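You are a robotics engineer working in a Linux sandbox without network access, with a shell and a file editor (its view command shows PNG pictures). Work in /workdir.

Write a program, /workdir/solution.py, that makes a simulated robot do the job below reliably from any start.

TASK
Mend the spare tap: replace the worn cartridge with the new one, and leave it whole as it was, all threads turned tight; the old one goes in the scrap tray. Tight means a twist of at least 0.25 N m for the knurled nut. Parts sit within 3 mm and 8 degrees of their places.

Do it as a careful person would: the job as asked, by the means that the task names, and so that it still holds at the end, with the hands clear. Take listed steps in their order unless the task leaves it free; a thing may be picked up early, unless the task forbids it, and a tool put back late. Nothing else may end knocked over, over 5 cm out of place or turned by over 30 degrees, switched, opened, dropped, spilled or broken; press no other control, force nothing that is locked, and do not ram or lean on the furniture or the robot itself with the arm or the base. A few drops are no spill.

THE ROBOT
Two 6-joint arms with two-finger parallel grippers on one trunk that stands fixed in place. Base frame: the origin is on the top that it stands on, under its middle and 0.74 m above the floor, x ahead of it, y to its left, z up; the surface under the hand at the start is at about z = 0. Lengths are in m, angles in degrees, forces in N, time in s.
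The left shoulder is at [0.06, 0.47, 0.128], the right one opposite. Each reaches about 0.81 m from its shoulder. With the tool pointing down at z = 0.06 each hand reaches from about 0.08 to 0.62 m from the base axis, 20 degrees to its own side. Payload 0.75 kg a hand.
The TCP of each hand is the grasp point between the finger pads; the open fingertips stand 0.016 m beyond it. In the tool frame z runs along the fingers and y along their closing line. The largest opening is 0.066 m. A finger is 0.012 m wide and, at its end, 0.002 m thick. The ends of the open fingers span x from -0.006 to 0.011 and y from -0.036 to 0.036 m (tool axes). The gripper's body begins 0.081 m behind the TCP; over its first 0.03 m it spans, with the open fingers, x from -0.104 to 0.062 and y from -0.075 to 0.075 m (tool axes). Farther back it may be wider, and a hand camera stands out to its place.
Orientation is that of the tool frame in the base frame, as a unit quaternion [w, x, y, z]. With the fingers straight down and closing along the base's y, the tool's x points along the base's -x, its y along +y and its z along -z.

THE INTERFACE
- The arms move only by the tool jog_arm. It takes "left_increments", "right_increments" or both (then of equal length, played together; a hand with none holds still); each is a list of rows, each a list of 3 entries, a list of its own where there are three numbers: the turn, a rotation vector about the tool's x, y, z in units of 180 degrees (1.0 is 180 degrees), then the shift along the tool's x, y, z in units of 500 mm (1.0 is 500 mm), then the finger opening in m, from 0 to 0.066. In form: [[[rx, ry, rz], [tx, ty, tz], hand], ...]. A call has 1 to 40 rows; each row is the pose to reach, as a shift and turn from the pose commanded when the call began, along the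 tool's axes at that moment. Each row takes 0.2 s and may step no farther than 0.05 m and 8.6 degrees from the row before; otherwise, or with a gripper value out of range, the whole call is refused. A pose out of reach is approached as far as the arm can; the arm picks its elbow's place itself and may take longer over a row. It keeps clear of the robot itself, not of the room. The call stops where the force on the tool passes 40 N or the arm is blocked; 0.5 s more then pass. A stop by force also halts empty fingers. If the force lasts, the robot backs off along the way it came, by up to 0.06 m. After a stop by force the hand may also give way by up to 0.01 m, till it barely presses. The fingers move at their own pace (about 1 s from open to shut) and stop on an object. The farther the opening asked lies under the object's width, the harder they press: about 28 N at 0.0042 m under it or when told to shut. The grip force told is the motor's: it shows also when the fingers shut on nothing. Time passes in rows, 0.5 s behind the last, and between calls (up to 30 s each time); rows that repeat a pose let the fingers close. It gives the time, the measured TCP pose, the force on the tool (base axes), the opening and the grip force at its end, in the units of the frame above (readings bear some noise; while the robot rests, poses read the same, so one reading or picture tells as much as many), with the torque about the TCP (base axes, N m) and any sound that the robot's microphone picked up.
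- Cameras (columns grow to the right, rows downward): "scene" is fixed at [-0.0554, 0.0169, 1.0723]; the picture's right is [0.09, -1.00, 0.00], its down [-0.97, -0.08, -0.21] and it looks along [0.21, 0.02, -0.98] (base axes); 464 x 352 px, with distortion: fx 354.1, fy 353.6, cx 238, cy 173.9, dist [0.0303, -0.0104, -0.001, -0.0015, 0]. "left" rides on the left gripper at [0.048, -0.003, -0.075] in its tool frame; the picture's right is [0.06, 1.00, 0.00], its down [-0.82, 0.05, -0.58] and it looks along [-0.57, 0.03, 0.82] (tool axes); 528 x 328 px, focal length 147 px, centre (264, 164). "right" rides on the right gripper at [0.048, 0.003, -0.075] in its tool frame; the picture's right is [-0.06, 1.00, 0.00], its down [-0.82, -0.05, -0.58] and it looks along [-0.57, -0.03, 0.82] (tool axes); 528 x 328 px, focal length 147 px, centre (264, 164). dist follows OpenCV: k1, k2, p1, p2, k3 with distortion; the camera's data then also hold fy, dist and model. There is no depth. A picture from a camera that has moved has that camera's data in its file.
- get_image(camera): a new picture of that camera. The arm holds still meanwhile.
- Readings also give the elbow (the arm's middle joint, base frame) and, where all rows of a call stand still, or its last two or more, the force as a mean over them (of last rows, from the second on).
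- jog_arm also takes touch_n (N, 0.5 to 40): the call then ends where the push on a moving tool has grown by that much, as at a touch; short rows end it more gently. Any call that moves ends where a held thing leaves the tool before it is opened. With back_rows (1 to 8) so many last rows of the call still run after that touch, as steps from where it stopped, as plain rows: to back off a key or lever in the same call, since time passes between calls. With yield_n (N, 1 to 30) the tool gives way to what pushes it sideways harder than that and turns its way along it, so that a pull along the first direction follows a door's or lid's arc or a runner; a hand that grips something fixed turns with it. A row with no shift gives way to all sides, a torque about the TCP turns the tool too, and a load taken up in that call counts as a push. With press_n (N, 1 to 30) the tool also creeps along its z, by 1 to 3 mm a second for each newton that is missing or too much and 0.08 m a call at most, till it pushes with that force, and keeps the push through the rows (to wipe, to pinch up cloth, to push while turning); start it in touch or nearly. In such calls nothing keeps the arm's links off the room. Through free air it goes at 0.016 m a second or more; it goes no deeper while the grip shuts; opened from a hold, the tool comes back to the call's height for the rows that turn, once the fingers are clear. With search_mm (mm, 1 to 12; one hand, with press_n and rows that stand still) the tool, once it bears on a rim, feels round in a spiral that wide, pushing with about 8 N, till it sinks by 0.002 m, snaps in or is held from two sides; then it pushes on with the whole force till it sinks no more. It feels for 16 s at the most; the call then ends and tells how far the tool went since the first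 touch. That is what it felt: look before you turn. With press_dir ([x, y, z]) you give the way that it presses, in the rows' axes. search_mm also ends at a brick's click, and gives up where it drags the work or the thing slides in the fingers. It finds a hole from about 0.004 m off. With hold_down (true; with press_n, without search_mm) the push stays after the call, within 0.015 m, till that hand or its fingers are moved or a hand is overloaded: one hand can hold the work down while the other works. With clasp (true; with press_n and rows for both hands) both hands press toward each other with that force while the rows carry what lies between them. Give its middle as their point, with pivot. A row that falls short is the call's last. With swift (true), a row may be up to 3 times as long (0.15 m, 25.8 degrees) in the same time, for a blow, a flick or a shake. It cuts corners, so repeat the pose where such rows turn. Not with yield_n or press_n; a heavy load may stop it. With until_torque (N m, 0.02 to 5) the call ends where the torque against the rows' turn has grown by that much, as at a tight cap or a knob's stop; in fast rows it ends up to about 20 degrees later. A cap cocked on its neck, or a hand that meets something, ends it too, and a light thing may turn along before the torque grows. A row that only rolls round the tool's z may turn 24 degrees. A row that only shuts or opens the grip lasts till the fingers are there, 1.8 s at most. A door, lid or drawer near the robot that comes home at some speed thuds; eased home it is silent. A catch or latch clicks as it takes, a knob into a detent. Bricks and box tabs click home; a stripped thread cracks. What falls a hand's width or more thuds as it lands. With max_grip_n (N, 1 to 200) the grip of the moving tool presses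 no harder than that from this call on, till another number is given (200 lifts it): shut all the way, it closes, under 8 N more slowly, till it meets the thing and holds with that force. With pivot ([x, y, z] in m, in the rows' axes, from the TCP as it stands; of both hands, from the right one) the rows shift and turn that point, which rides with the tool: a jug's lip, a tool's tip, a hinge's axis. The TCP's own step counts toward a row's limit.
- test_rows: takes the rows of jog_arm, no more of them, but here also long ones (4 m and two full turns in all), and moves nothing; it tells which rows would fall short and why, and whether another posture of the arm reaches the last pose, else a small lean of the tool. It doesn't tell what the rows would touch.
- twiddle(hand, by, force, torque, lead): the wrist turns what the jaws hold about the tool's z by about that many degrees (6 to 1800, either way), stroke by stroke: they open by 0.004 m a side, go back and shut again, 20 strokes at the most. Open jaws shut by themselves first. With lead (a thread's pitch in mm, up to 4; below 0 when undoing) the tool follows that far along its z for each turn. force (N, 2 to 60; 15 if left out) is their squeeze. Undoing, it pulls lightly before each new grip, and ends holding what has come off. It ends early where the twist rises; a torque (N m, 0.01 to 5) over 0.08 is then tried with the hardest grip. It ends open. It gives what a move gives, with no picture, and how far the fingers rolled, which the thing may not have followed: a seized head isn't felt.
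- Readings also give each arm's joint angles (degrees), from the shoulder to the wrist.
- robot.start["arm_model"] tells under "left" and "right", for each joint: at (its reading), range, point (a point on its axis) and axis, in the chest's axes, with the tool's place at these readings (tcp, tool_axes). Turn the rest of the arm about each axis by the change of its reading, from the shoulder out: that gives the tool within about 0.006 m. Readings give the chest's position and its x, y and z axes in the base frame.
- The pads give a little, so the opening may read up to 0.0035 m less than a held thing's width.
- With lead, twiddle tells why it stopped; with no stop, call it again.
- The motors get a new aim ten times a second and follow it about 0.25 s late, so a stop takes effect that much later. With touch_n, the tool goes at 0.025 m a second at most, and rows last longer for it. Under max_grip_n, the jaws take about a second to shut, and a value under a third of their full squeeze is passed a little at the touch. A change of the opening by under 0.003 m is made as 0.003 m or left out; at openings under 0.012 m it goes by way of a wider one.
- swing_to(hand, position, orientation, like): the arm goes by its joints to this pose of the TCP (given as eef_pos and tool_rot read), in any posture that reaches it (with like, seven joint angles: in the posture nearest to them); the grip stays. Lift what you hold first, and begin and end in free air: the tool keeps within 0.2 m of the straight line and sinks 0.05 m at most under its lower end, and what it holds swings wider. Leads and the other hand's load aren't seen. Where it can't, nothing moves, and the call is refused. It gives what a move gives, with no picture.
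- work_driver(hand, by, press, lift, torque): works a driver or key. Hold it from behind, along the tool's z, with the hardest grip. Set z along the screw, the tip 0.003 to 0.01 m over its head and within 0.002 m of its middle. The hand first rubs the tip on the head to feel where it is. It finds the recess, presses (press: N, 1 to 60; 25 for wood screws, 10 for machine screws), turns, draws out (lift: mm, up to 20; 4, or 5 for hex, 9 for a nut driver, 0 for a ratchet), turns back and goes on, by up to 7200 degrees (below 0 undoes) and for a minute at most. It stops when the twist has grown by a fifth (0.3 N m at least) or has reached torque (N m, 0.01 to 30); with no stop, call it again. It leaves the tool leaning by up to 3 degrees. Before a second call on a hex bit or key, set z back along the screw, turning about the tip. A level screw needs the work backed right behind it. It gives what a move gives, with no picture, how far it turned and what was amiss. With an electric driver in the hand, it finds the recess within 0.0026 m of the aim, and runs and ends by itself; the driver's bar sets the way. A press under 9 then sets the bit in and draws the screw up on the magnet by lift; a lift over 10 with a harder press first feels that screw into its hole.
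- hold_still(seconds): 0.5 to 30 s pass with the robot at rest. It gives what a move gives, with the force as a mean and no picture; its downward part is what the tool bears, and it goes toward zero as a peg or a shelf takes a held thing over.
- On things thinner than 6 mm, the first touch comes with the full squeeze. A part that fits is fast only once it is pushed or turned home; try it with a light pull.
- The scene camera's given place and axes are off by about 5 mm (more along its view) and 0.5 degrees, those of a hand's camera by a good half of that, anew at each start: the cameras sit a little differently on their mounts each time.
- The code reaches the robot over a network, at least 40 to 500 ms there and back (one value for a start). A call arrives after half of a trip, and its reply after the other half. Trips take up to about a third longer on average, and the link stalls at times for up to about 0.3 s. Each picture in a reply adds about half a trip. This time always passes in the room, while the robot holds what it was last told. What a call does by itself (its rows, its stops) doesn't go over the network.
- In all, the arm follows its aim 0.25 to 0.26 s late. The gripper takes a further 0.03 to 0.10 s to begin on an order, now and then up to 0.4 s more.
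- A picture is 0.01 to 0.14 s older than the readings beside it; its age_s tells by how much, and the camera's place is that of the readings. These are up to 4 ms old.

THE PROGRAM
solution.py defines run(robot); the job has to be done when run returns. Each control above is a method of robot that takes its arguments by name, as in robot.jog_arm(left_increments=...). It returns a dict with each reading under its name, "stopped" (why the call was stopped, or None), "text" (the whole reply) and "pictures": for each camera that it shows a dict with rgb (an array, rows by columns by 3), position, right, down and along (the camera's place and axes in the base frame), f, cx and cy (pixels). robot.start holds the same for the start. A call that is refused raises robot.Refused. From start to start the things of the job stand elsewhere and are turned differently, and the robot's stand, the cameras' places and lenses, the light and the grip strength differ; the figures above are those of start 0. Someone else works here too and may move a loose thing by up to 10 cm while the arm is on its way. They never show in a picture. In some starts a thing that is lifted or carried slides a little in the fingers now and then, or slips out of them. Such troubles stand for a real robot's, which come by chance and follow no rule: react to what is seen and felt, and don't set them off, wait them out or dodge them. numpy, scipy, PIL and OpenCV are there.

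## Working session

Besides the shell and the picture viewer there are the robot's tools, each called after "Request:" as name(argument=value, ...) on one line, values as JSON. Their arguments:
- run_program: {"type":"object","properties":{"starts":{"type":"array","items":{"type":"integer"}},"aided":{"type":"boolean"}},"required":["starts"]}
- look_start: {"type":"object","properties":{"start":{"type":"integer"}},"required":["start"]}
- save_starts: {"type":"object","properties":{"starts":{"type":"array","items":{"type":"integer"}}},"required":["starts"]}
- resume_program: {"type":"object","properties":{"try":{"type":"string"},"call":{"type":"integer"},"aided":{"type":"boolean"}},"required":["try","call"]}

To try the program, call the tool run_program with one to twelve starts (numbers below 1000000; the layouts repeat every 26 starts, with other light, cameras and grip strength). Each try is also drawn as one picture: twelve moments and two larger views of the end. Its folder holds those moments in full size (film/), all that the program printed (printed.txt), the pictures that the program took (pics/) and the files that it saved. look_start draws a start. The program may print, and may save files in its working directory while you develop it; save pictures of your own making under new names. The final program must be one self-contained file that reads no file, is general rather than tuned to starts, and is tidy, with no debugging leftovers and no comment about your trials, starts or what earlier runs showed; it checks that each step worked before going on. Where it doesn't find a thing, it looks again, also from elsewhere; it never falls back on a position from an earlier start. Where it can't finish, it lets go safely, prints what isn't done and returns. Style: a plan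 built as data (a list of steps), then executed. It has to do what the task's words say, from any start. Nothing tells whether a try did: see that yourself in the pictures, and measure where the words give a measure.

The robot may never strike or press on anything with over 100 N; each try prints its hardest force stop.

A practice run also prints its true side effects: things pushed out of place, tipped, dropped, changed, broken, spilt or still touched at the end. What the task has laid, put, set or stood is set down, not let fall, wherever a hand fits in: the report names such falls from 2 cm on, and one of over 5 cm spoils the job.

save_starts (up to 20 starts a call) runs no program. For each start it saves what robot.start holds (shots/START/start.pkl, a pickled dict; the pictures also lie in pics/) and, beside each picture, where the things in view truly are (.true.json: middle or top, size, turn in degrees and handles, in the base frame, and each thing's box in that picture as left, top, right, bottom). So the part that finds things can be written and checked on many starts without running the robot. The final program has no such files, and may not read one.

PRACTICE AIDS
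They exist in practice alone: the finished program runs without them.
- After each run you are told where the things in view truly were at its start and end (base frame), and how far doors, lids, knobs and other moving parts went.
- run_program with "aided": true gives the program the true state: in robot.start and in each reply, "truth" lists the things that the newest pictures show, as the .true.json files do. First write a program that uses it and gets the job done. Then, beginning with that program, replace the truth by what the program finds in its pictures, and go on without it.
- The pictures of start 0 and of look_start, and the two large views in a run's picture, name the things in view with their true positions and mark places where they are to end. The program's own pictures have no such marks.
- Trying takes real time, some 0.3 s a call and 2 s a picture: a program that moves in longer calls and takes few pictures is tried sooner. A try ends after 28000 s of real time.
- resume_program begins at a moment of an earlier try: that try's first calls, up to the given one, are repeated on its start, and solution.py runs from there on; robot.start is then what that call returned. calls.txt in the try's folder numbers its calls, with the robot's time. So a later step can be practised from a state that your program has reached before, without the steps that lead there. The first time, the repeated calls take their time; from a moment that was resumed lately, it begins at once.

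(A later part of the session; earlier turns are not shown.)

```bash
            slip, self.part = Slip(self.part, self.pose @ self.hold), None
            self.grip(OPEN)
            raise slip
        return bool(stopped)
'''),('''        self.lean = np.eye(3)
''','''        self.lean, self.leaning = np.eye(3), True
'''),('''        if np.linalg.norm((first - last)[:2, 3]) < .04:''','''        if apart(first, last) < .04:'''),
('''        self.lean = correction[:3, :3] @ self.lean
''','''        self.lean = correction[:3, :3] @ self.lean
        self.leaning = np.linalg.norm(lean_of(place)) > 1.5
'''),('''        """Goes straight up to a height, steering till it has risen by clear."""
        start = self.pose
        for _ in range(8):
            if self.height < start[2, 3] + clear:
                self.move(shift(*(start - self.pose)[:2, 3] * .7, .007) @ self.pose)
        self.move(raised(start, height), pace=.012)
''','''        """Goes straight up to a height, steering till it has risen by clear; tells whether it came free."""
        start = self.pose
        for _ in range(8):
            if self.height < start[2, 3] + clear:
                self.move(shift(*(start - self.pose)[:2, 3] * .7, .007) @ self.pose)
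                if self.force[2] < -TUG:
                    return False
        return not self.move(raised(start, height), pace=.012)
'''),('CRUISE = .24','TUG = 11.\nCRUISE = .24'))
E
sed -i 's/P,px,nr,ct,ow=v.edges/P,px,nr,ct=v.edges/' tmp/off.py
cat > src/e_job.py <<'E'
# ---------------------------------------------------------------- the job

Mark = namedtuple('Mark', 'name tint size height yaws least')
PLATE = Mark('tap', (5, 0, 0, 0, -1.1), (.12, .15), .015, range(-42, 43, 6), .15)
SCRAP = Mark('scrap tray', (0, 5, 0, 0, -.5), (.13, .11), .015, range(-45, 46, 15), .3)
FRESH = Mark('new cartridge', (5, 0, 0, 0, -1.5), (.03, .03), .02, [0], .15)
PAD = np.array([.0025, 0, .009])  # the point of the tool that is to lie on a gripped part's axis
TIPS = .017
HOVER = .228
SURE = .4
CERTAIN = .52
TIGHT = .46  # N m: the twist asked for, the wrist's own friction and a margin
STROKE = 300
NUDGES = [(0, 0), (.0015, 0), (-.0015, 0), (0, .0015), (0, -.0015)]


def grasp(place, height, yaw=0., pitch=0.):
    """The tool's pose for gripping a part that stands at place, at a height over its foot."""
    return place @ shift(z=height) @ pointing_down(yaw, pitch) @ shift(*-PAD)


def upright(place):
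    return standing(place[:3, 3], yaw_of(place))


def opening_for(part):
    return min(part.width + .02, OPEN)


class Job:
    """What is known of the tap and the loose things, and the steps of the repair."""

    def __init__(self, robot):
        self.left, self.right = Arm(robot, 'left'), Arm(robot, 'right')
        self.main = self.right
        self.mounted = [WORN] + STACK
        self.tap = None
        self.places = {}
        self.table = Table()
        self.turned = self.misses = 0

    # -------------------------------------------- the room

    def other(self, arm):
        return self.left if arm is self.right else self.right

    def nearer(self, place):
        return self.left if place[1, 3] > 0 else self.right

    def clear(self, arm):
        """Takes a hand out of the way."""
        home = shift(.3, .39 * arm.outward, .28) @ pointing_down()
        if np.linalg.norm((home - arm.pose)[:3, 3]) > .03:
            arm.travel(home)

    def things(self, but=None):
        """The poses and solids of the tap and of the loose parts."""
        return [(self.tap, tap_model(self.mounted))] + [(place, PARTS[name].solids) for name, place in self.places.items()
                                                        if not but or name != but.name]

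    def floor(self, place, doubt=0.):
        """The heights that the ground may have round a place: the table's, or that of the tap's plate."""
        plate = BODY[0].corners.max(0)
        outside = (abs(carried(inverse(self.tap), place[:3, 3])[:2]) - plate[:2]).max()
        return [.002] * int(outside >= -doubt) + [plate[2]] * int(outside < doubt)

    def is_free(self, tool, opening, part):
        """Whether the hand can come down to this pose without meeting anything known, but for part."""
        points = carried(tool, hand(opening))
        for place, solids in self.things(part):
            local = carried(inverse(place), points)
            for solid in solids:
                low, high = solid.corners.min(0), solid.corners.max(0)
                beneath = (local[:, :2] > low[:2] - .004).all(1) & (local[:, :2] < high[:2] + .004).all(1)
                if (beneath & (local[:, 2] < high[2] - .004)).any():
                    return False
        leaning_back = np.clip(cells_of(points - points[:, 2:] * [.5, 0, 0]), 0, np.subtract(TABLE.shape[:2], 1))
        return not self.table.tall(self.tap)[tuple(leaning_back[points[:, 2] < .26].T)].any()

    def pitch_for(self, arm, yaw):
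        """How far a hand has to swing its fingers ahead to reach over the tap."""
        for pitch in range(0, 55, 5):
            if arm.spans(raised(self.tap @ pointing_down(yaw, pitch), CRUISE + .01)):
                return pitch
        raise Trouble(f'the tap is out of the {arm.side} arm\'s reach')

    # -------------------------------------------- looking

    def look(self, arm):
        """Takes a picture; a part in the fingers is measured in it, and then left out."""
        view = arm.look()
        if arm.part:
            found = fit_held(view, arm.pose, arm.hold, arm.part)
            if found.support > SURE:
                arm.hold = inverse(arm.pose) @ found.pose
            view.hide(arm.pose @ arm.hold, arm.part.solids)
        return view

    def sightings(self, mark, outlooks):
        """Looks for a patch of colour from one outlook after the other."""
        for arm, x, y in outlooks:
            self.clear(self.other(arm))
            arm.travel(shift(x, y, .27) @ pointing_down(0, -8))
            view = self.look(arm)
            if mark is not PLATE:
                view.hide(self.tap, [Solid('plate', box((-.08, .08), (-.095, .095), (0, .02)))] + BODY[1:])
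            found = view.patch(mark.tint, mark.size, mark.height, mark.yaws)
            if found.support > mark.least:
                yield found.pose

    def find_tap(self):
        outlooks = [(self.right, .28, -.12), (self.left, .28, .12), (self.right, .2, -.22), (self.left, .36, .16)]
        for guess in self.sightings(PLATE, outlooks):
            arm = self.nearer(guess)
            self.clear(self.other(arm))
            arm.travel(arm.within(shift(guess[0, 3], guess[1, 3], .25) @ pointing_down()))
            found = fit_tap(arm.look(), guess, self.mounted, .05, np.arange(-48, 49, 6) - yaw_of(guess))
            if found.support > SURE:
                self.tap = arm.straighten(found.pose)
                self.main = self.nearer(self.tap)
                return
        raise Trouble('the tap is not to be seen')

    def over_tap(self, arm, yaw=0., pitch=0.):
        """Brings a hand to where its camera shows the whole tap."""
        self.clear(self.other(arm))
        hover = arm.within(raised(self.tap @ turn(UP * yaw) @ shift(-.004 * pitch) @ pointing_down(0, pitch), HOVER))
        change = inverse(hover) @ arm.pose
        if np.linalg.norm(change[:3, 3]) > .008 or np.linalg.norm(turn_of(change)) > 2:
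            arm.travel(hover)

    def see_tap(self, arm, yaw=0., pitch=0.):
        """Measures the tap, and the hand's lean by it; gives the picture."""
        reaches = iter([.012, .03, .12])
        reach = next(reaches)
        for _ in range(6):
            self.over_tap(arm, yaw, pitch)
            view = self.look(arm)
            guess, rise = (self.tap, .004) if arm.level is None else (raised(self.tap, arm.level), .0002)
            leans = (-5, 0, 5) if arm.leaning else (0,)
            found = best(fit_tap(view, turn((x, y, 0), arm.pose[:3, 3]) @ guess, self.mounted, reach,
                                 range(-30, 31, 6) if reach > .1 else (0,), rise) for x in leans for y in leans)
            if found.support < CERTAIN:
                reach = next(reaches, reach)
                continue
            before, self.tap = self.tap, arm.straighten(found.pose)
            view.camera = arm.pose @ arm.mount
            if apart(before, self.tap) < .012 and not arm.leaning:
                return view
            reach = .012
        raise Trouble('the tap does not look as it should')

    def map_table(self, arm=None, outlooks=((.24, .25, -8), (.35, .29, 0))):
        arm = arm or self.main
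        for x, y, pitch in outlooks:
            arm.travel(shift(x, y * arm.outward, .28) @ pointing_down(0, pitch))
            view = self.look(arm)
            view.hide(self.tap, tap_model(self.mounted))
            self.table.note(view)

    def look_down(self, arm, part, place, height, yaw=0.):
        """Takes a picture from over a place, with all that is known but this part left out."""
        self.clear(self.other(arm))
        tool = arm.within(standing([*place[:2, 3], height], yaw) @ pointing_down())
        while not self.is_free(shift(z=-.025) @ tool, OPEN, part):
            tool = arm.within(shift(z=.02) @ tool)
        arm.travel(tool)
        view = arm.look()
        for known, solids in self.things(part):
            view.hide(known, [solid for solid in solids if solid.name != 'plate'])
        return view

    def has_washer(self, view, place):
        """Whether the dark washer lies at place: a cartridge's top is blue or beige."""
        return abs(np.median(view.tints(carried(place, circle(.0135, WASHER.height)))[:, 0])) < .13

    def find_on_tap(self, arm, part):
        """The pose of a part that has fallen on to the tap, or None."""
        self.over_tap(arm, *self.approach(arm, part))
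        view = arm.look()
        found = fit_hanging(view, self.tap @ shift(z=part.seat), part)
        there = found.support > CERTAIN and (part is not WASHER or self.has_washer(view, found.pose))
        return found.pose if there else None

    def candidates(self, arm, part):
        """Where a part may have got to, seen from over its last place and from round the tap."""
        last = self.places[part.name]
        around = [self.tap @ shift(x, y * arm.outward) for x, y in ((0, .12), (-.08, 0), (0, -.12), (.1, .3), (-.05, .3))]
        for centre in [last] + around:
            view = self.look_down(arm, part, shift(-.06) @ centre, .2)
            yield from [place for support, place in likely_places(view, centre, part, self.floor)[:3] if support > SURE]

    def find_loose(self, arm, part, guess):
        """Looks closely at a place; gives the picture and the part's pose, or None."""
        view = self.look_down(arm, part, guess, .12)
        found = fit_loose(view, guess, part, .018, (-10, 0, 10) if part is HANDLE else (0,))
        return (view, upright(found.pose)) if found.support > CERTAIN else None

    # -------------------------------------------- taking and setting down

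    def approach(self, arm, part):
        """The hand's yaw and pitch at the tap for a part."""
        yaw = {NEW.name: -90, WORN.name: bearing(arm.shoulder, self.tap[:3, 3]) - yaw_of(self.tap)}.get(part.name)
        return (0, 0) if yaw is None else (yaw, self.pitch_for(arm, yaw))

    def take(self, arm, part, place, tool, opening, feel=0.):
        """Comes down on a part and grips it; with feel, the fingertips first find what it stands on."""
        arm.opening = opening
        if arm.lower(tool, feel):
            if arm.height > tool[2, 3] + .005 + feel / 3:
                arm.rise(arm.height + .05)
                raise Trouble(f'the fingers met something on their way to the {part.name}')
            place = shift(z=arm.height - tool[2, 3]) @ place
            arm.ease()
        arm.grip(0.)
        if abs(arm.width - part.width + .001) > .003:
            arm.grip(min(max(arm.width + .018, opening), OPEN))
            arm.rise(arm.height + .05)
            raise Trouble(f'the fingers did not get the {part.name}')
        arm.part, arm.hold = part, inverse(arm.pose) @ place
        arm.hold[1, 3] -= carried(arm.hold, UP * part.grip)[1]
        self.places.pop(part.name, None)
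        return place

    def pull(self, arm, part, place, feel=0.):
        """Lifts a part off the tap; gives where it was found."""
        tool = grasp(standing(carried(place, UP * part.grip), yaw_of(self.tap)), 0, *self.approach(arm, part))
        arm.opening = .037 if part is RING else opening_for(part)
        if apart(tool, arm.pose) > .015:
            arm.travel(raised(tool, max(HOVER, tool[2, 3] + .03)))
        place = self.take(arm, part, place, tool, arm.opening, feel)
        if self.mounted and self.mounted[-1].name == part.name:
            self.mounted.pop()
        if not arm.rise(HOVER + .01, part.entry):
            arm.lower(tool, .005)
            self.release(arm)
            self.mounted.append(PARTS[part.name])
            raise Trouble(f'the {part.name} does not come off')
        return place

    def release(self, arm, height=HOVER):
        arm.ease()
        part, arm.part = arm.part, None
        top = (arm.pose @ arm.hold)[2, 3] + part.height
        arm.grip(opening_for(part))
        arm.rise(height, top + TIPS - arm.height)

    def set_down(self, arm, place):
        """Stands the held part at place, by touch."""
        part, target = arm.part, place @ inverse(arm.hold)
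        arm.travel(shift(z=.05) @ target)
        self.look(arm)
        target = raised(target, max((place @ inverse(arm.hold))[2, 3], TIPS))
        if not arm.lower(target, .02) or arm.height > target[2, 3] + .012:
            arm.rise(arm.height + .05, 0)
            self.table.block(place)
            raise Trouble(f'the {part.name} does not come to rest where it should')
        foot = (arm.pose @ arm.hold)[:3, 3]
        self.places[part.name] = standing([*foot[:2], place[2, 3]], yaw_of(arm.pose @ arm.hold))
        self.release(arm, max(arm.height + .05, part.height + .04))

    def park(self, arm):
        """Stands the held part on a free spot of the table."""
        for outlooks in (), ((.24, .25, -8), (.35, .29, 0)), ((.3, .15, 0), (.3, .4, 0)):
            self.map_table(arm, outlooks)
            spot = self.table.spot(arm, arm.part, self.tap, self.things())
            if spot is not None:
                return self.set_down(arm, spot)
        raise Trouble(f'there is no room for the {arm.part.name}')

    def grasps(self, arm, part, place, view):
        """The hand's yaws and pitches with which a standing part can be taken, the best first."""
        around = np.vstack([circle(max(part.width, .03) / 2 + gap, 0) for gap in (.008, .016, .024)])
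        view.hide(place, part.solids)
        ground = np.median(view.tints(carried(place, around)), 0)
        landing = box(np.linspace(-.012, .012, 7), np.outer([-1, 1], part.width / 2 + np.arange(.004, .026, .003)).flat, [0])
        turns = (0, 180) if part is HANDLE else range(-180, 180, 90) if part is NEW else range(-180, 180, 15)
        usual_yaw, usual_pitch = self.approach(arm, part) if part is NEW else (0, 0)
        options = []
        for yaw in turns:
            clutter = np.sum(~alike(view.tints(carried(place @ turn(UP * yaw), landing)) - ground)) / len(landing)
            for pitch in {usual_pitch, 0, 20, 35, -20}:
                tool = grasp(place, self.grip_height(part), yaw, pitch)
                if arm.spans(shift(z=.05) @ tool) and self.is_free(tool, opening_for(part), part):
                    twisted = abs(wrapped(yaw_of(place) + yaw - bearing(arm.shoulder, place[:3, 3])))
                    cost = (max(clutter - .06, 0) * 400 * (part.height < .05) + abs(wrapped(yaw - usual_yaw)) / 10
                            + (pitch != usual_pitch) * (30 + abs(pitch)) + max(twisted - 150, 0) * 10)
                    options.append((cost, yaw, pitch))
        return [option[1:] for option in sorted(options)]

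    def grip_height(self, part):
        """Where a standing part is gripped: a cartridge from its top, all else with the fingertips on the ground."""
        return part.grip if part.height > .05 else TIPS - PAD[2]

    def pick(self, arm, part, view, place):
        """Takes a standing part; tells whether it is held as it has to be at the tap."""
        if part is NEW:
            place = self.rib_at(arm, view, place)
        elif part is not HANDLE:
            place = standing(place[:3, 3])
        options = self.grasps(arm, part, place, view)
        if not options:
            raise Trouble(f'there is no way to take the {part.name}')
        yaw, pitch = options[self.misses // 2 % len(options)]
        if not part.keyed:
            place, yaw = place @ turn(UP * yaw), 0
        height = self.grip_height(part)
        arm.opening = opening_for(part)
        arm.travel(shift(z=part.height - height + .035) @ grasp(place, height, yaw, pitch))
        found = fit_loose(arm.look(), place, part, .008)
        if found.support < SURE:
            raise Trouble(f'the {part.name} is not where it was seen')
        place = standing(found.pose[:3, 3], yaw_of(found.pose if part is HANDLE else place))
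        self.take(arm, part, place, grasp(place, height, yaw, pitch), arm.opening, .009 * (height < part.grip + .005 < .03))
        arm.move(shift(z=.05) @ arm.pose, pace=.012)
        return (yaw, pitch) == (self.approach(arm, part) if part is NEW else (0, 0))

    def rib_at(self, arm, view, place):
        """The new cartridge's pose by its rib, which is looked for from several sides."""
        for yaw in -30, -120, 60, None:
            rib = rib_of(view, place)
            if rib.support > .1 or yaw is None:
                break
            view = self.look_down(arm, NEW, place, .125, yaw)
            place = fit_loose(view, place, NEW, .012).pose
        if rib.support < .1:
            raise Trouble('the new cartridge\'s rib is not to be seen')
        return rib.pose

    def fetch(self, arm, part):
        """Takes a loose part, wherever it has got to; tells whether it is held as it has to be at the tap."""
        last = self.places[part.name]
        arm.opening = OPEN
        seen = apart(last, self.tap) > .05 and self.find_loose(arm, part, raised(last, self.floor(last)[0]))
        if not seen and (place := self.find_on_tap(arm, part)) is not None:
            self.pull(arm, part, place)
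            return True
        seen = seen or next(filter(None, (self.find_loose(arm, part, guess) for guess in self.candidates(arm, part))), None)
        if not seen:
            raise Trouble(f'the {part.name} is not to be seen')
        self.places[part.name] = seen[1]
        return self.pick(arm, part, *seen)

    # -------------------------------------------- taking apart

    def get(self, arm, part):
        """Takes the topmost part from the tap, or from where it has fallen."""
        if part.name in self.places:
            self.fetch(arm, part)
        elif not arm.part:
            self.see_tap(arm, *self.approach(arm, part))
            seat = self.mounted[-1].seat
            place = self.pull(arm, part, self.tap @ shift(z=seat), .006 if part is RING else 0.)
            if part is RING:
                arm.level = place[2, 3] - seat

    def take_off(self, part):
        if self.mounted[-1] is NUT is part:
            self.undo_nut()
        self.get(self.main, part)
        self.park(self.main)

    def around_nut(self, arm):
        self.see_tap(arm)
        arm.opening = OPEN
        if arm.lower(self.tap @ shift(z=NUT.seat + .013 + PAD[2]) @ pointing_down()):
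            arm.rise(HOVER)
            raise Trouble('the fingers met something on their way to the nut')

    def grip_nut(self, arm, angle):
        """Takes a new grip on the nut, with the wrist wound to this angle."""
        if arm.opening < OPEN:
            arm.grip(OPEN)
        arm.wind(angle)
        arm.grip(0.)
        if abs(arm.width - NUT.width) > .003:
            self.leave_nut(arm)
            raise Trouble('the fingers did not get the nut')

    def leave_nut(self, arm):
        arm.grip(OPEN)
        arm.wind(0)
        arm.rise(HOVER)

    def undo_nut(self):
        arm = self.main
        self.around_nut(arm)
        for _ in range(5):
            self.grip_nut(arm, STROKE / 2)
            arm.roll(-STROKE, -PITCH * STROKE / 360)
        self.leave_nut(arm)
        self.mounted[-1], self.turned = LOOSE_NUT, 0

    def find_tray(self):
        arm = self.right
        tray = next(self.sightings(SCRAP, [(arm, .21, -.24), (arm, .28, -.3), (arm, .26, -.14)]), None)
        if tray is None:
            raise Trouble('the scrap tray is not to be seen')
        return tray

    def scrap(self):
        arm = self.right
        tray = self.find_tray()
        if not self.is_scrapped(tray):
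            self.get(arm, WORN)
            way = (tray[:3, 3] - arm.shoulder) * [1, 1, 0]
            tool = inverse(arm.hold)
            further = np.clip(.24 + .2 * np.linalg.norm(tool[:2, 2]) - np.linalg.norm(way), 0, .025)
            yaw = bearing(arm.shoulder, tray[:3, 3]) - bearing(tool[:3, 1], -tool[:3, 1]) - 90
            self.set_down(arm, standing(tray[:3, 3] + UP * .004 + way / np.linalg.norm(way) * further, yaw))
            if not self.is_scrapped(self.find_tray()):
                raise Trouble('the worn cartridge is not in the scrap tray')

    def is_scrapped(self, tray):
        """Whether the worn cartridge is seen in the tray."""
        last = self.places.get(WORN.name)
        if last is None or apart(last, tray) > .045:
            return False
        return bool(self.find_loose(self.right, WORN, raised(last, .004)))

    # -------------------------------------------- rebuilding

    def find_new(self):
        arm = self.left
        self.see_tap(arm, *self.approach(arm, NEW))
        for guess in self.sightings(FRESH, [(arm, .22, .2), (arm, .2, .12), (arm, .24, .3)]):
            found = fit_loose(self.look_down(arm, NEW, guess, .125, -30), raised(guess, .004), NEW, .025)
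            if found.support > SURE:
                self.places[NEW.name] = upright(found.pose)
                return
        raise Trouble('the new cartridge is not to be seen')

    def aim(self, arm, part):
        """Brings the held part over the tap and measures both; gives the tool's pose with the part seated."""
        seat = shift(z=part.seat)
        arm.travel(raised(self.tap @ seat @ inverse(arm.hold), CRUISE if part is NEW else HOVER))
        view, model = self.look(arm), tap_model(self.mounted)
        spread = [.003, .003, .001 if arm.level is None else .0001, .5, .5, 1]
        found = view.fit(view.slide(self.tap, model, .006).pose, model, spread, carried(self.tap, UP * .14))
        if found.support < SURE:
            self.see_tap(arm, *self.approach(arm, part))
            raise Trouble('the tap is not where it was')
        if part is not DOME:  # which hides the tap's top
            self.tap = shift(*carried(found.pose, UP * .14) - carried(self.tap, UP * .14)) @ self.tap
        return self.tap @ seat @ inverse(arm.hold)

    def seat(self, arm, part, target):
        """Feels the held part down to its seat; tells whether it got there."""
        def home():
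            return arm.height < target[2, 3] + part.slack

        if not arm.lower(shift(z=part.entry) @ target):
            arm.lower(target, .007, .002)
        if not home() and part in (NEW, LOOSE_NUT, HANDLE) and arm.height < target[2, 3] + part.entry + .008:
            arm.press(8., search_mm=4)
            for yaw in (4, -8, 12, -16, 8) if part.keyed else ():
                if not home():
                    arm.move(turn(UP * yaw, (arm.pose @ arm.hold)[:3, 3]) @ arm.pose)
                    arm.lower(target, .007, 0.)
        return home()

    def put_on(self, part):
        arm = self.left if part is NEW else self.main
        if self.mounted[-1:] != [part]:
            if not arm.part:
                if arm.leaning or arm is not self.eye:
                    self.see_tap(arm, *self.approach(arm, part))
                if not self.fetch(arm, part):
                    self.park(arm)
                    if not self.fetch(arm, part):
                        self.park(arm)
                        raise Trouble(f'the {part.name} cannot be taken as it has to be held')
            for nudge in NUDGES:
                if self.seat(arm, part, self.aim(arm, part) @ shift(*nudge)):
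                    break
                arm.rise(HOVER, part.entry / 2)
            else:
                self.park(arm)
                raise Trouble(f'the {part.name} does not go on')
            self.mounted.append(part)
            self.release(arm)
        self.check_top(arm)

    def check_top(self, arm):
        """Looks whether the topmost part is on its seat."""
        part = self.mounted[-1]
        try:
            view = self.see_tap(arm, *self.approach(arm, part))
            model = only(tap_model(self.mounted), part.solids[0].name)
            found = view.fit(self.tap, model, [.0007, .0007, .0007, .1, .1, 3], carried(self.tap, UP * .15), reaches=(2, 1.5))
            there = self.has_washer(view, self.tap @ shift(z=part.seat)) if part is WASHER else found.support > .45
        except Trouble:
            there = False
        if not there:
            self.places[self.mounted.pop().name] = self.tap
            raise Trouble(f'the {part.name} is not on its seat')

    def do_up_nut(self):
        arm = self.main
        self.around_nut(arm)
        for _ in range(9):
            self.grip_nut(arm, -STROKE / 2)
            start = arm.angles[6]
            snug = arm.roll(STROKE, PITCH * STROKE / 360, until_torque=.12)
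            self.turned += abs(arm.angles[6] - start)
            if snug and self.tighten(arm):
                break
        else:
            self.leave_nut(arm)
            raise Trouble('the knurled nut does not get tight')
        self.leave_nut(arm)
        self.mounted[-1] = NUT

    def tighten(self, arm):
        """Turns the nut on by small steps; tells whether the twist got there."""
        self.grip_nut(arm, -60)
        for _ in range(25):
            arm.play([turn(UP * 3)] * 2)
            if arm.twist > TIGHT:
                return True
        return False

    def snap_dome(self):
        arm = self.main
        arm.grip(.03)
        self.see_tap(arm)
        heard = ''
        if arm.lower(self.tap @ shift(z=DOME.seat + DOME.height + TIPS) @ pointing_down() @ shift(-PAD[0]), .006):
            for force in 15, 20, 25, 30, 30:
                if 'snap' not in heard:
                    arm.press(force)
                    heard += arm.reply['text']
        arm.ease()
        arm.rise(HOVER)
        if 'snap' not in heard:
            raise Trouble('the dome cover does not snap home')

    # -------------------------------------------- going through the plan

    def attempt(self, step):
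        """Carries out a step, anew after each mishap; tells whether it is done."""
        for self.misses in range(8):
            try:
                step.action(self, *step.arguments)
                return True
            except Trouble as trouble:
                print(f'{step.words}: {trouble}')
                if isinstance(trouble, Slip):
                    self.places[trouble.part.name] = upright(trouble.place)
        return False

    def stand_back(self):
        """Puts down what is still held and takes both hands clear."""
        for arm in self.left, self.right:
            if arm.part:
                self.attempt(Step(f'put down the {arm.part.name}', lambda job: arm.part and job.park(arm)))
            self.attempt(Step('stand back', Job.clear, [arm]))


Step = namedtuple('Step', 'words action arguments', defaults=((),))
PLAN = [Step('find the tap', Job.find_tap),
        Step('look for room on the table', Job.map_table),
        Step('take off the mixer handle', Job.take_off, [HANDLE]),
        Step('take off the dome cover', Job.take_off, [DOME]),
        Step('take off the limiter ring', Job.take_off, [RING]),
        Step('undo the knurled nut', Job.undo_nut),
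        Step('take off the knurled nut', Job.take_off, [NUT]),
        Step('take off the thrust washer', Job.take_off, [WASHER]),
        Step('put the worn cartridge in the scrap tray', Job.scrap),
        Step('find the new cartridge', Job.find_new),
        Step('put in the new cartridge', Job.put_on, [NEW]),
        Step('put on the thrust washer', Job.put_on, [WASHER]),
        Step('put on the knurled nut', Job.put_on, [LOOSE_NUT]),
        Step('turn the knurled nut tight', Job.do_up_nut),
        Step('put on the limiter ring', Job.put_on, [RING]),
        Step('put on the dome cover', Job.put_on, [DOME]),
        Step('push the dome cover home', Job.snap_dome),
        Step('put on the mixer handle', Job.put_on, [HANDLE])]


def run(robot):
    job = Job(robot)
    left = list(PLAN)
    while left and job.attempt(left[0]):
        left.pop(0)
    job.stand_back()
    print('Not done: ' + '; '.join(step.words for step in left) if left else 'The tap is mended.')
E
```

```text
(no output)
```

```bash
cd /workdir && wc -l src/*.py dev/hook.py && cat build.sh && cat src/a_head.py src/b_models.py
```

```text
   99 src/a_head.py
  107 src/b_models.py
  306 src/c_vision.py
  182 src/d_arm.py
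  587 src/e_job.py
   83 dev/hook.py
 1364 total
#!/bin/bash
# build.sh [state file] [until] [extra file] [first step for a v file]
cd /workdir
cat src/*.py dev/hook.py > solution.py
if [ -n "$1" ] && [ "$1" != - ]; then python3 -c "
import sys,zlib,base64,pickle
d=pickle.load(open('$1','rb'))
if isinstance(d,dict): d=(int('$1'.split('/v')[-1][:-4]),${4:-99},d['state'])
print('RESUME = %r' % base64.b64encode(zlib.compress(pickle.dumps(d))).decode()); print('call', d[0], file=sys.stderr)" >> solution.py; fi
[ -n "$2" ] && echo "UNTIL = $2" >> solution.py
[ -n "$3" ] && [ "$3" != - ] && cat $3 >> solution.py
python3 -m py_compile solution.py
"""Mends the spare tap: takes it apart, scraps the worn cartridge, fits the new one, rebuilds it.

Lengths are in m and angles in degrees. Poses are 4 x 4 matrices in the base frame. Each thing
is located by fitting a model of its edges to a picture from the hand that works on it.
"""
import math
from collections import namedtuple

import cv2
import numpy as np
from scipy.spatial.transform import Rotation


class Trouble(Exception):
    """A step did not work."""


class Slip(Trouble):
    """A part has left the fingers, at about this place."""

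    def __init__(self, part, place):
        super().__init__(f'the {part.name} has left the fingers')
        self.part, self.place = part, place


# ---------------------------------------------------------------- poses

UP = np.array([0., 0., 1.])


def pose(rotation=None, position=(0, 0, 0)):
    matrix = np.eye(4)
    matrix[:3, :3] = np.eye(3) if rotation is None else rotation
    matrix[:3, 3] = position
    return matrix


def shift(x=0., y=0., z=0.):
    return pose(None, (x, y, z))


def turn(vector, about=(0, 0, 0)):
    """The turn by a rotation vector (degrees) about a point."""
    rotation = Rotation.from_rotvec(np.radians(vector)).as_matrix()
    return pose(rotation, np.asarray(about) - rotation @ about)


def inverse(matrix):
    return pose(matrix[:3, :3].T, -matrix[:3, :3].T @ matrix[:3, 3])


def carried(matrix, points):
    return np.asarray(points) @ matrix[:3, :3].T + matrix[:3, 3]


def turn_of(matrix):
    return np.degrees(Rotation.from_matrix(matrix[:3, :3]).as_rotvec())


def between(first, last, share):
    way, roll = (last - first)[:3, 3], turn_of(last @ inverse(first))
    return shift(*way * share) @ turn(roll * share, first[:3, 3]) @ first


def yaw_of(matrix):
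    return math.degrees(math.atan2(matrix[1, 0] - matrix[0, 1], matrix[0, 0] + matrix[1, 1]))


def lean_of(matrix):
    """The rotation vector that would stand a pose upright."""
    axis = np.cross(matrix[:3, 2], UP)
    return axis * math.degrees(math.atan2(np.linalg.norm(axis), matrix[2, 2])) / max(np.linalg.norm(axis), 1e-9)


def standing(position, yaw=0.):
    return shift(*position) @ turn(UP * yaw)


def raised(place, height):
    return shift(z=height - place[2, 3]) @ place


def pointing_down(yaw=0., pitch=0.):
    """The tool's turn: fingers down, hand camera behind, fingers swung ahead by pitch."""
    return turn(UP * yaw) @ turn([0, 180 - pitch, 0])


def apart(first, second):
    """The level distance of two poses."""
    return np.linalg.norm((first - second)[:2, 3])


def bearing(start, end):
    return math.degrees(math.atan2(end[1] - start[1], end[0] - start[0]))


def wrapped(angle):
    return (angle + 180) % 360 - 180

# ---------------------------------------------------------------- models
# A thing's frame lies under its axis, at its foot; spout, lever and rib point along -x.
# A contrast weighs the picture's planes, inside less outside; its last entry tells if the sign counts.

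ANY, BLUE, GREY = (3, 3, 3, 5, 0), (5, 0, 0, 0, 1), (3, 0, 0, -4, 1)
RED, GOLD, HOLE = (0, 5, -3, 0, 1), (0, 0, 5, 0, 1), (-3, 0, 0, 4, 1)

Solid = namedtuple('Solid', 'name corners outline lines', defaults=(None, ()))
Part = namedtuple('Part', 'name solids seat height grip width entry slack keyed', defaults=(False,))


def circle(radius, height):
    angles = np.linspace(0, 2 * np.pi, 49)
    return np.column_stack([radius * np.cos(angles), radius * np.sin(angles), np.full(49, height)])


def cylinder(radius, foot, top):
    return np.vstack([circle(radius, foot), circle(radius, top)])


def box(xs, ys, zs):
    return np.array([[x, y, z] for x in xs for y in ys for z in zs], float)


def placed(place, solids):
    return [Solid(name, carried(place, corners), outline, [(carried(place, line), kind) for line, kind in lines])
            for name, corners, outline, lines in solids]


def only(solids, *names):
    """The solids of other names keep no edges: they merely hide what lies behind them."""
    return [solid if solid.name in names else Solid(solid.name, solid.corners) for solid in solids]


def fingers(opening):
    """The two fingers, in the tool frame."""
    edge = np.array([[.015, .0177, -.02], [.0076, .0021, .016], [.0076, .0003, .016],
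                     [-.002, .0003, .016], [-.0162, .004, -.025]]) + [0, opening / 2, 0]
    root = box((-.023, .02), (opening / 2 + .008, opening / 2 + .03), (-.045,))
    return [Solid('finger', np.vstack([edge, root]) * [1, side, 1], None, [(edge * [1, side, 1], GREY)])
            for side in (-1, 1)]


def hand(opening):
    """Points that outline the fingers and the gripper's body, in the tool frame."""
    xs, ys = np.linspace(-.104, .07, 13), np.linspace(-.075, .075, 11)
    blades = [box((-.006, .011), (-opening / 2 - flare, opening / 2 + flare), (z,))
              for z, flare in ((.016, .002), (-.002, .01), (-.02, .018), (-.045, .03))]
    return np.vstack([box(xs, ys, (-.078, -.11, -.14))] + blades)


def cartridge(foot=0.):
    """As much of a cartridge as stands above foot."""
    pieces = [(.034, Solid('cartridge', cylinder(.015, foot, .034), ANY)),
              (.034, Solid('rib', box((-.017, -.015), (-.002, .002), (max(foot, .012), .034)), RED)),
              (.054, Solid('cartridge', cylinder(.0095, max(foot, .034), .054), ANY)),
              (.074, Solid('cartridge', box((-.0047, .0047), (-.0047, .0047), (max(foot, .054), .074)), ANY))]
    return [solid for top, solid in pieces if top > foot]


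# seat: the height of its foot on the tap; grip: where the fingers take it, over its foot;
# entry: how far over its seat it meets the narrowest fit; slack: how far over it it counts as home.
WORN = Part('worn cartridge', cartridge(), .107, .074, .046, .018, .026, .007)
NEW = Part('new cartridge', cartridge(), .107, .074, .064, .009, .026, .007, True)
WASHER = Part('thrust washer', [Solid('washer', cylinder(.0165, 0, .004), GREY, [(circle(.0105, .004), HOLE)])],
              .141, .004, .0035, .032, .02, .005)
NUT = Part('knurled nut', [Solid('nut', cylinder(.0227, 0, .025), GOLD, [(circle(.0105, .025), ANY)])],
           .123, .025, .010, .046, .022, .003)
LOOSE_NUT = NUT._replace(seat=.1285, entry=.0165)
RING = Part('limiter ring', [Solid('ring', cylinder(.0144, 0, .008), RED, [(circle(.0102, .008), ANY)])],
            .148, .008, .008, .028, .013, .004)
DOME = Part('dome cover', [Solid('dome', np.vstack([cylinder(.026, 0, .042), circle(.0213, .047)]), ANY,
                                 [(circle(.026, .042), ANY), (circle(.0213, .047), ANY), (circle(.011, .047), ANY)])],
            .115, .047, .021, .053, .033, .006)
HANDLE = Part('mixer handle', [Solid('handle', cylinder(.019, 0, .02)),
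                               Solid('handle', box((-.08, -.018), (-.008, .008), (.017, .0205)), ANY),
                               Solid('handle', cylinder(.019, .018, .024), None, [(circle(.0186, .0235), ANY)])],
              .166, .024, .0095, .038, .0155, .003, True)
STACK = [WASHER, NUT, RING, DOME, HANDLE]
PARTS = {part.name: part for part in [WORN, NEW] + STACK}
DROOP = turn([0, -3, 0])
PITCH = .0015

BODY = [Solid('plate', box((-.06, .06), (-.075, .075), (0, .0195)), BLUE),
        Solid('body', cylinder(.0312, .0195, .024), ANY),
        Solid('spout', box((-.119, -.02), (-.013, .013), (.06, .09))),
        Solid('body', cylinder(.026, .09, .115), None, [(circle(.026, .115), ANY)])]
NECK = Solid('body', cylinder(.0195, .115, .133), GOLD, [(circle(.0163, .133), ANY)])


def tap_model(mounted):
    """What shows of the tap with these parts on it, from the bottom up."""
    def seated(part, solids=None):
        return placed(shift(z=part.seat), solids or part.solids)

    if not mounted:
        return BODY + [NECK]
    if DOME in mounted:
        top = seated(HANDLE, placed(DROOP, HANDLE.solids)) if HANDLE in mounted else seated(NEW, cartridge(.054))
        return BODY[:3] + seated(DOME) + top
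    solids = BODY + (seated(mounted[2]) if mounted[2:] else [NECK._replace(lines=())] + seated(NEW, cartridge(.026)[:2]))
    top = mounted[-1]
    if top in (WASHER, RING):
        solids = solids + seated(top)
    return solids + seated(NEW, cartridge(top.seat + top.height - NEW.seat if mounted[1:] else .034))
```

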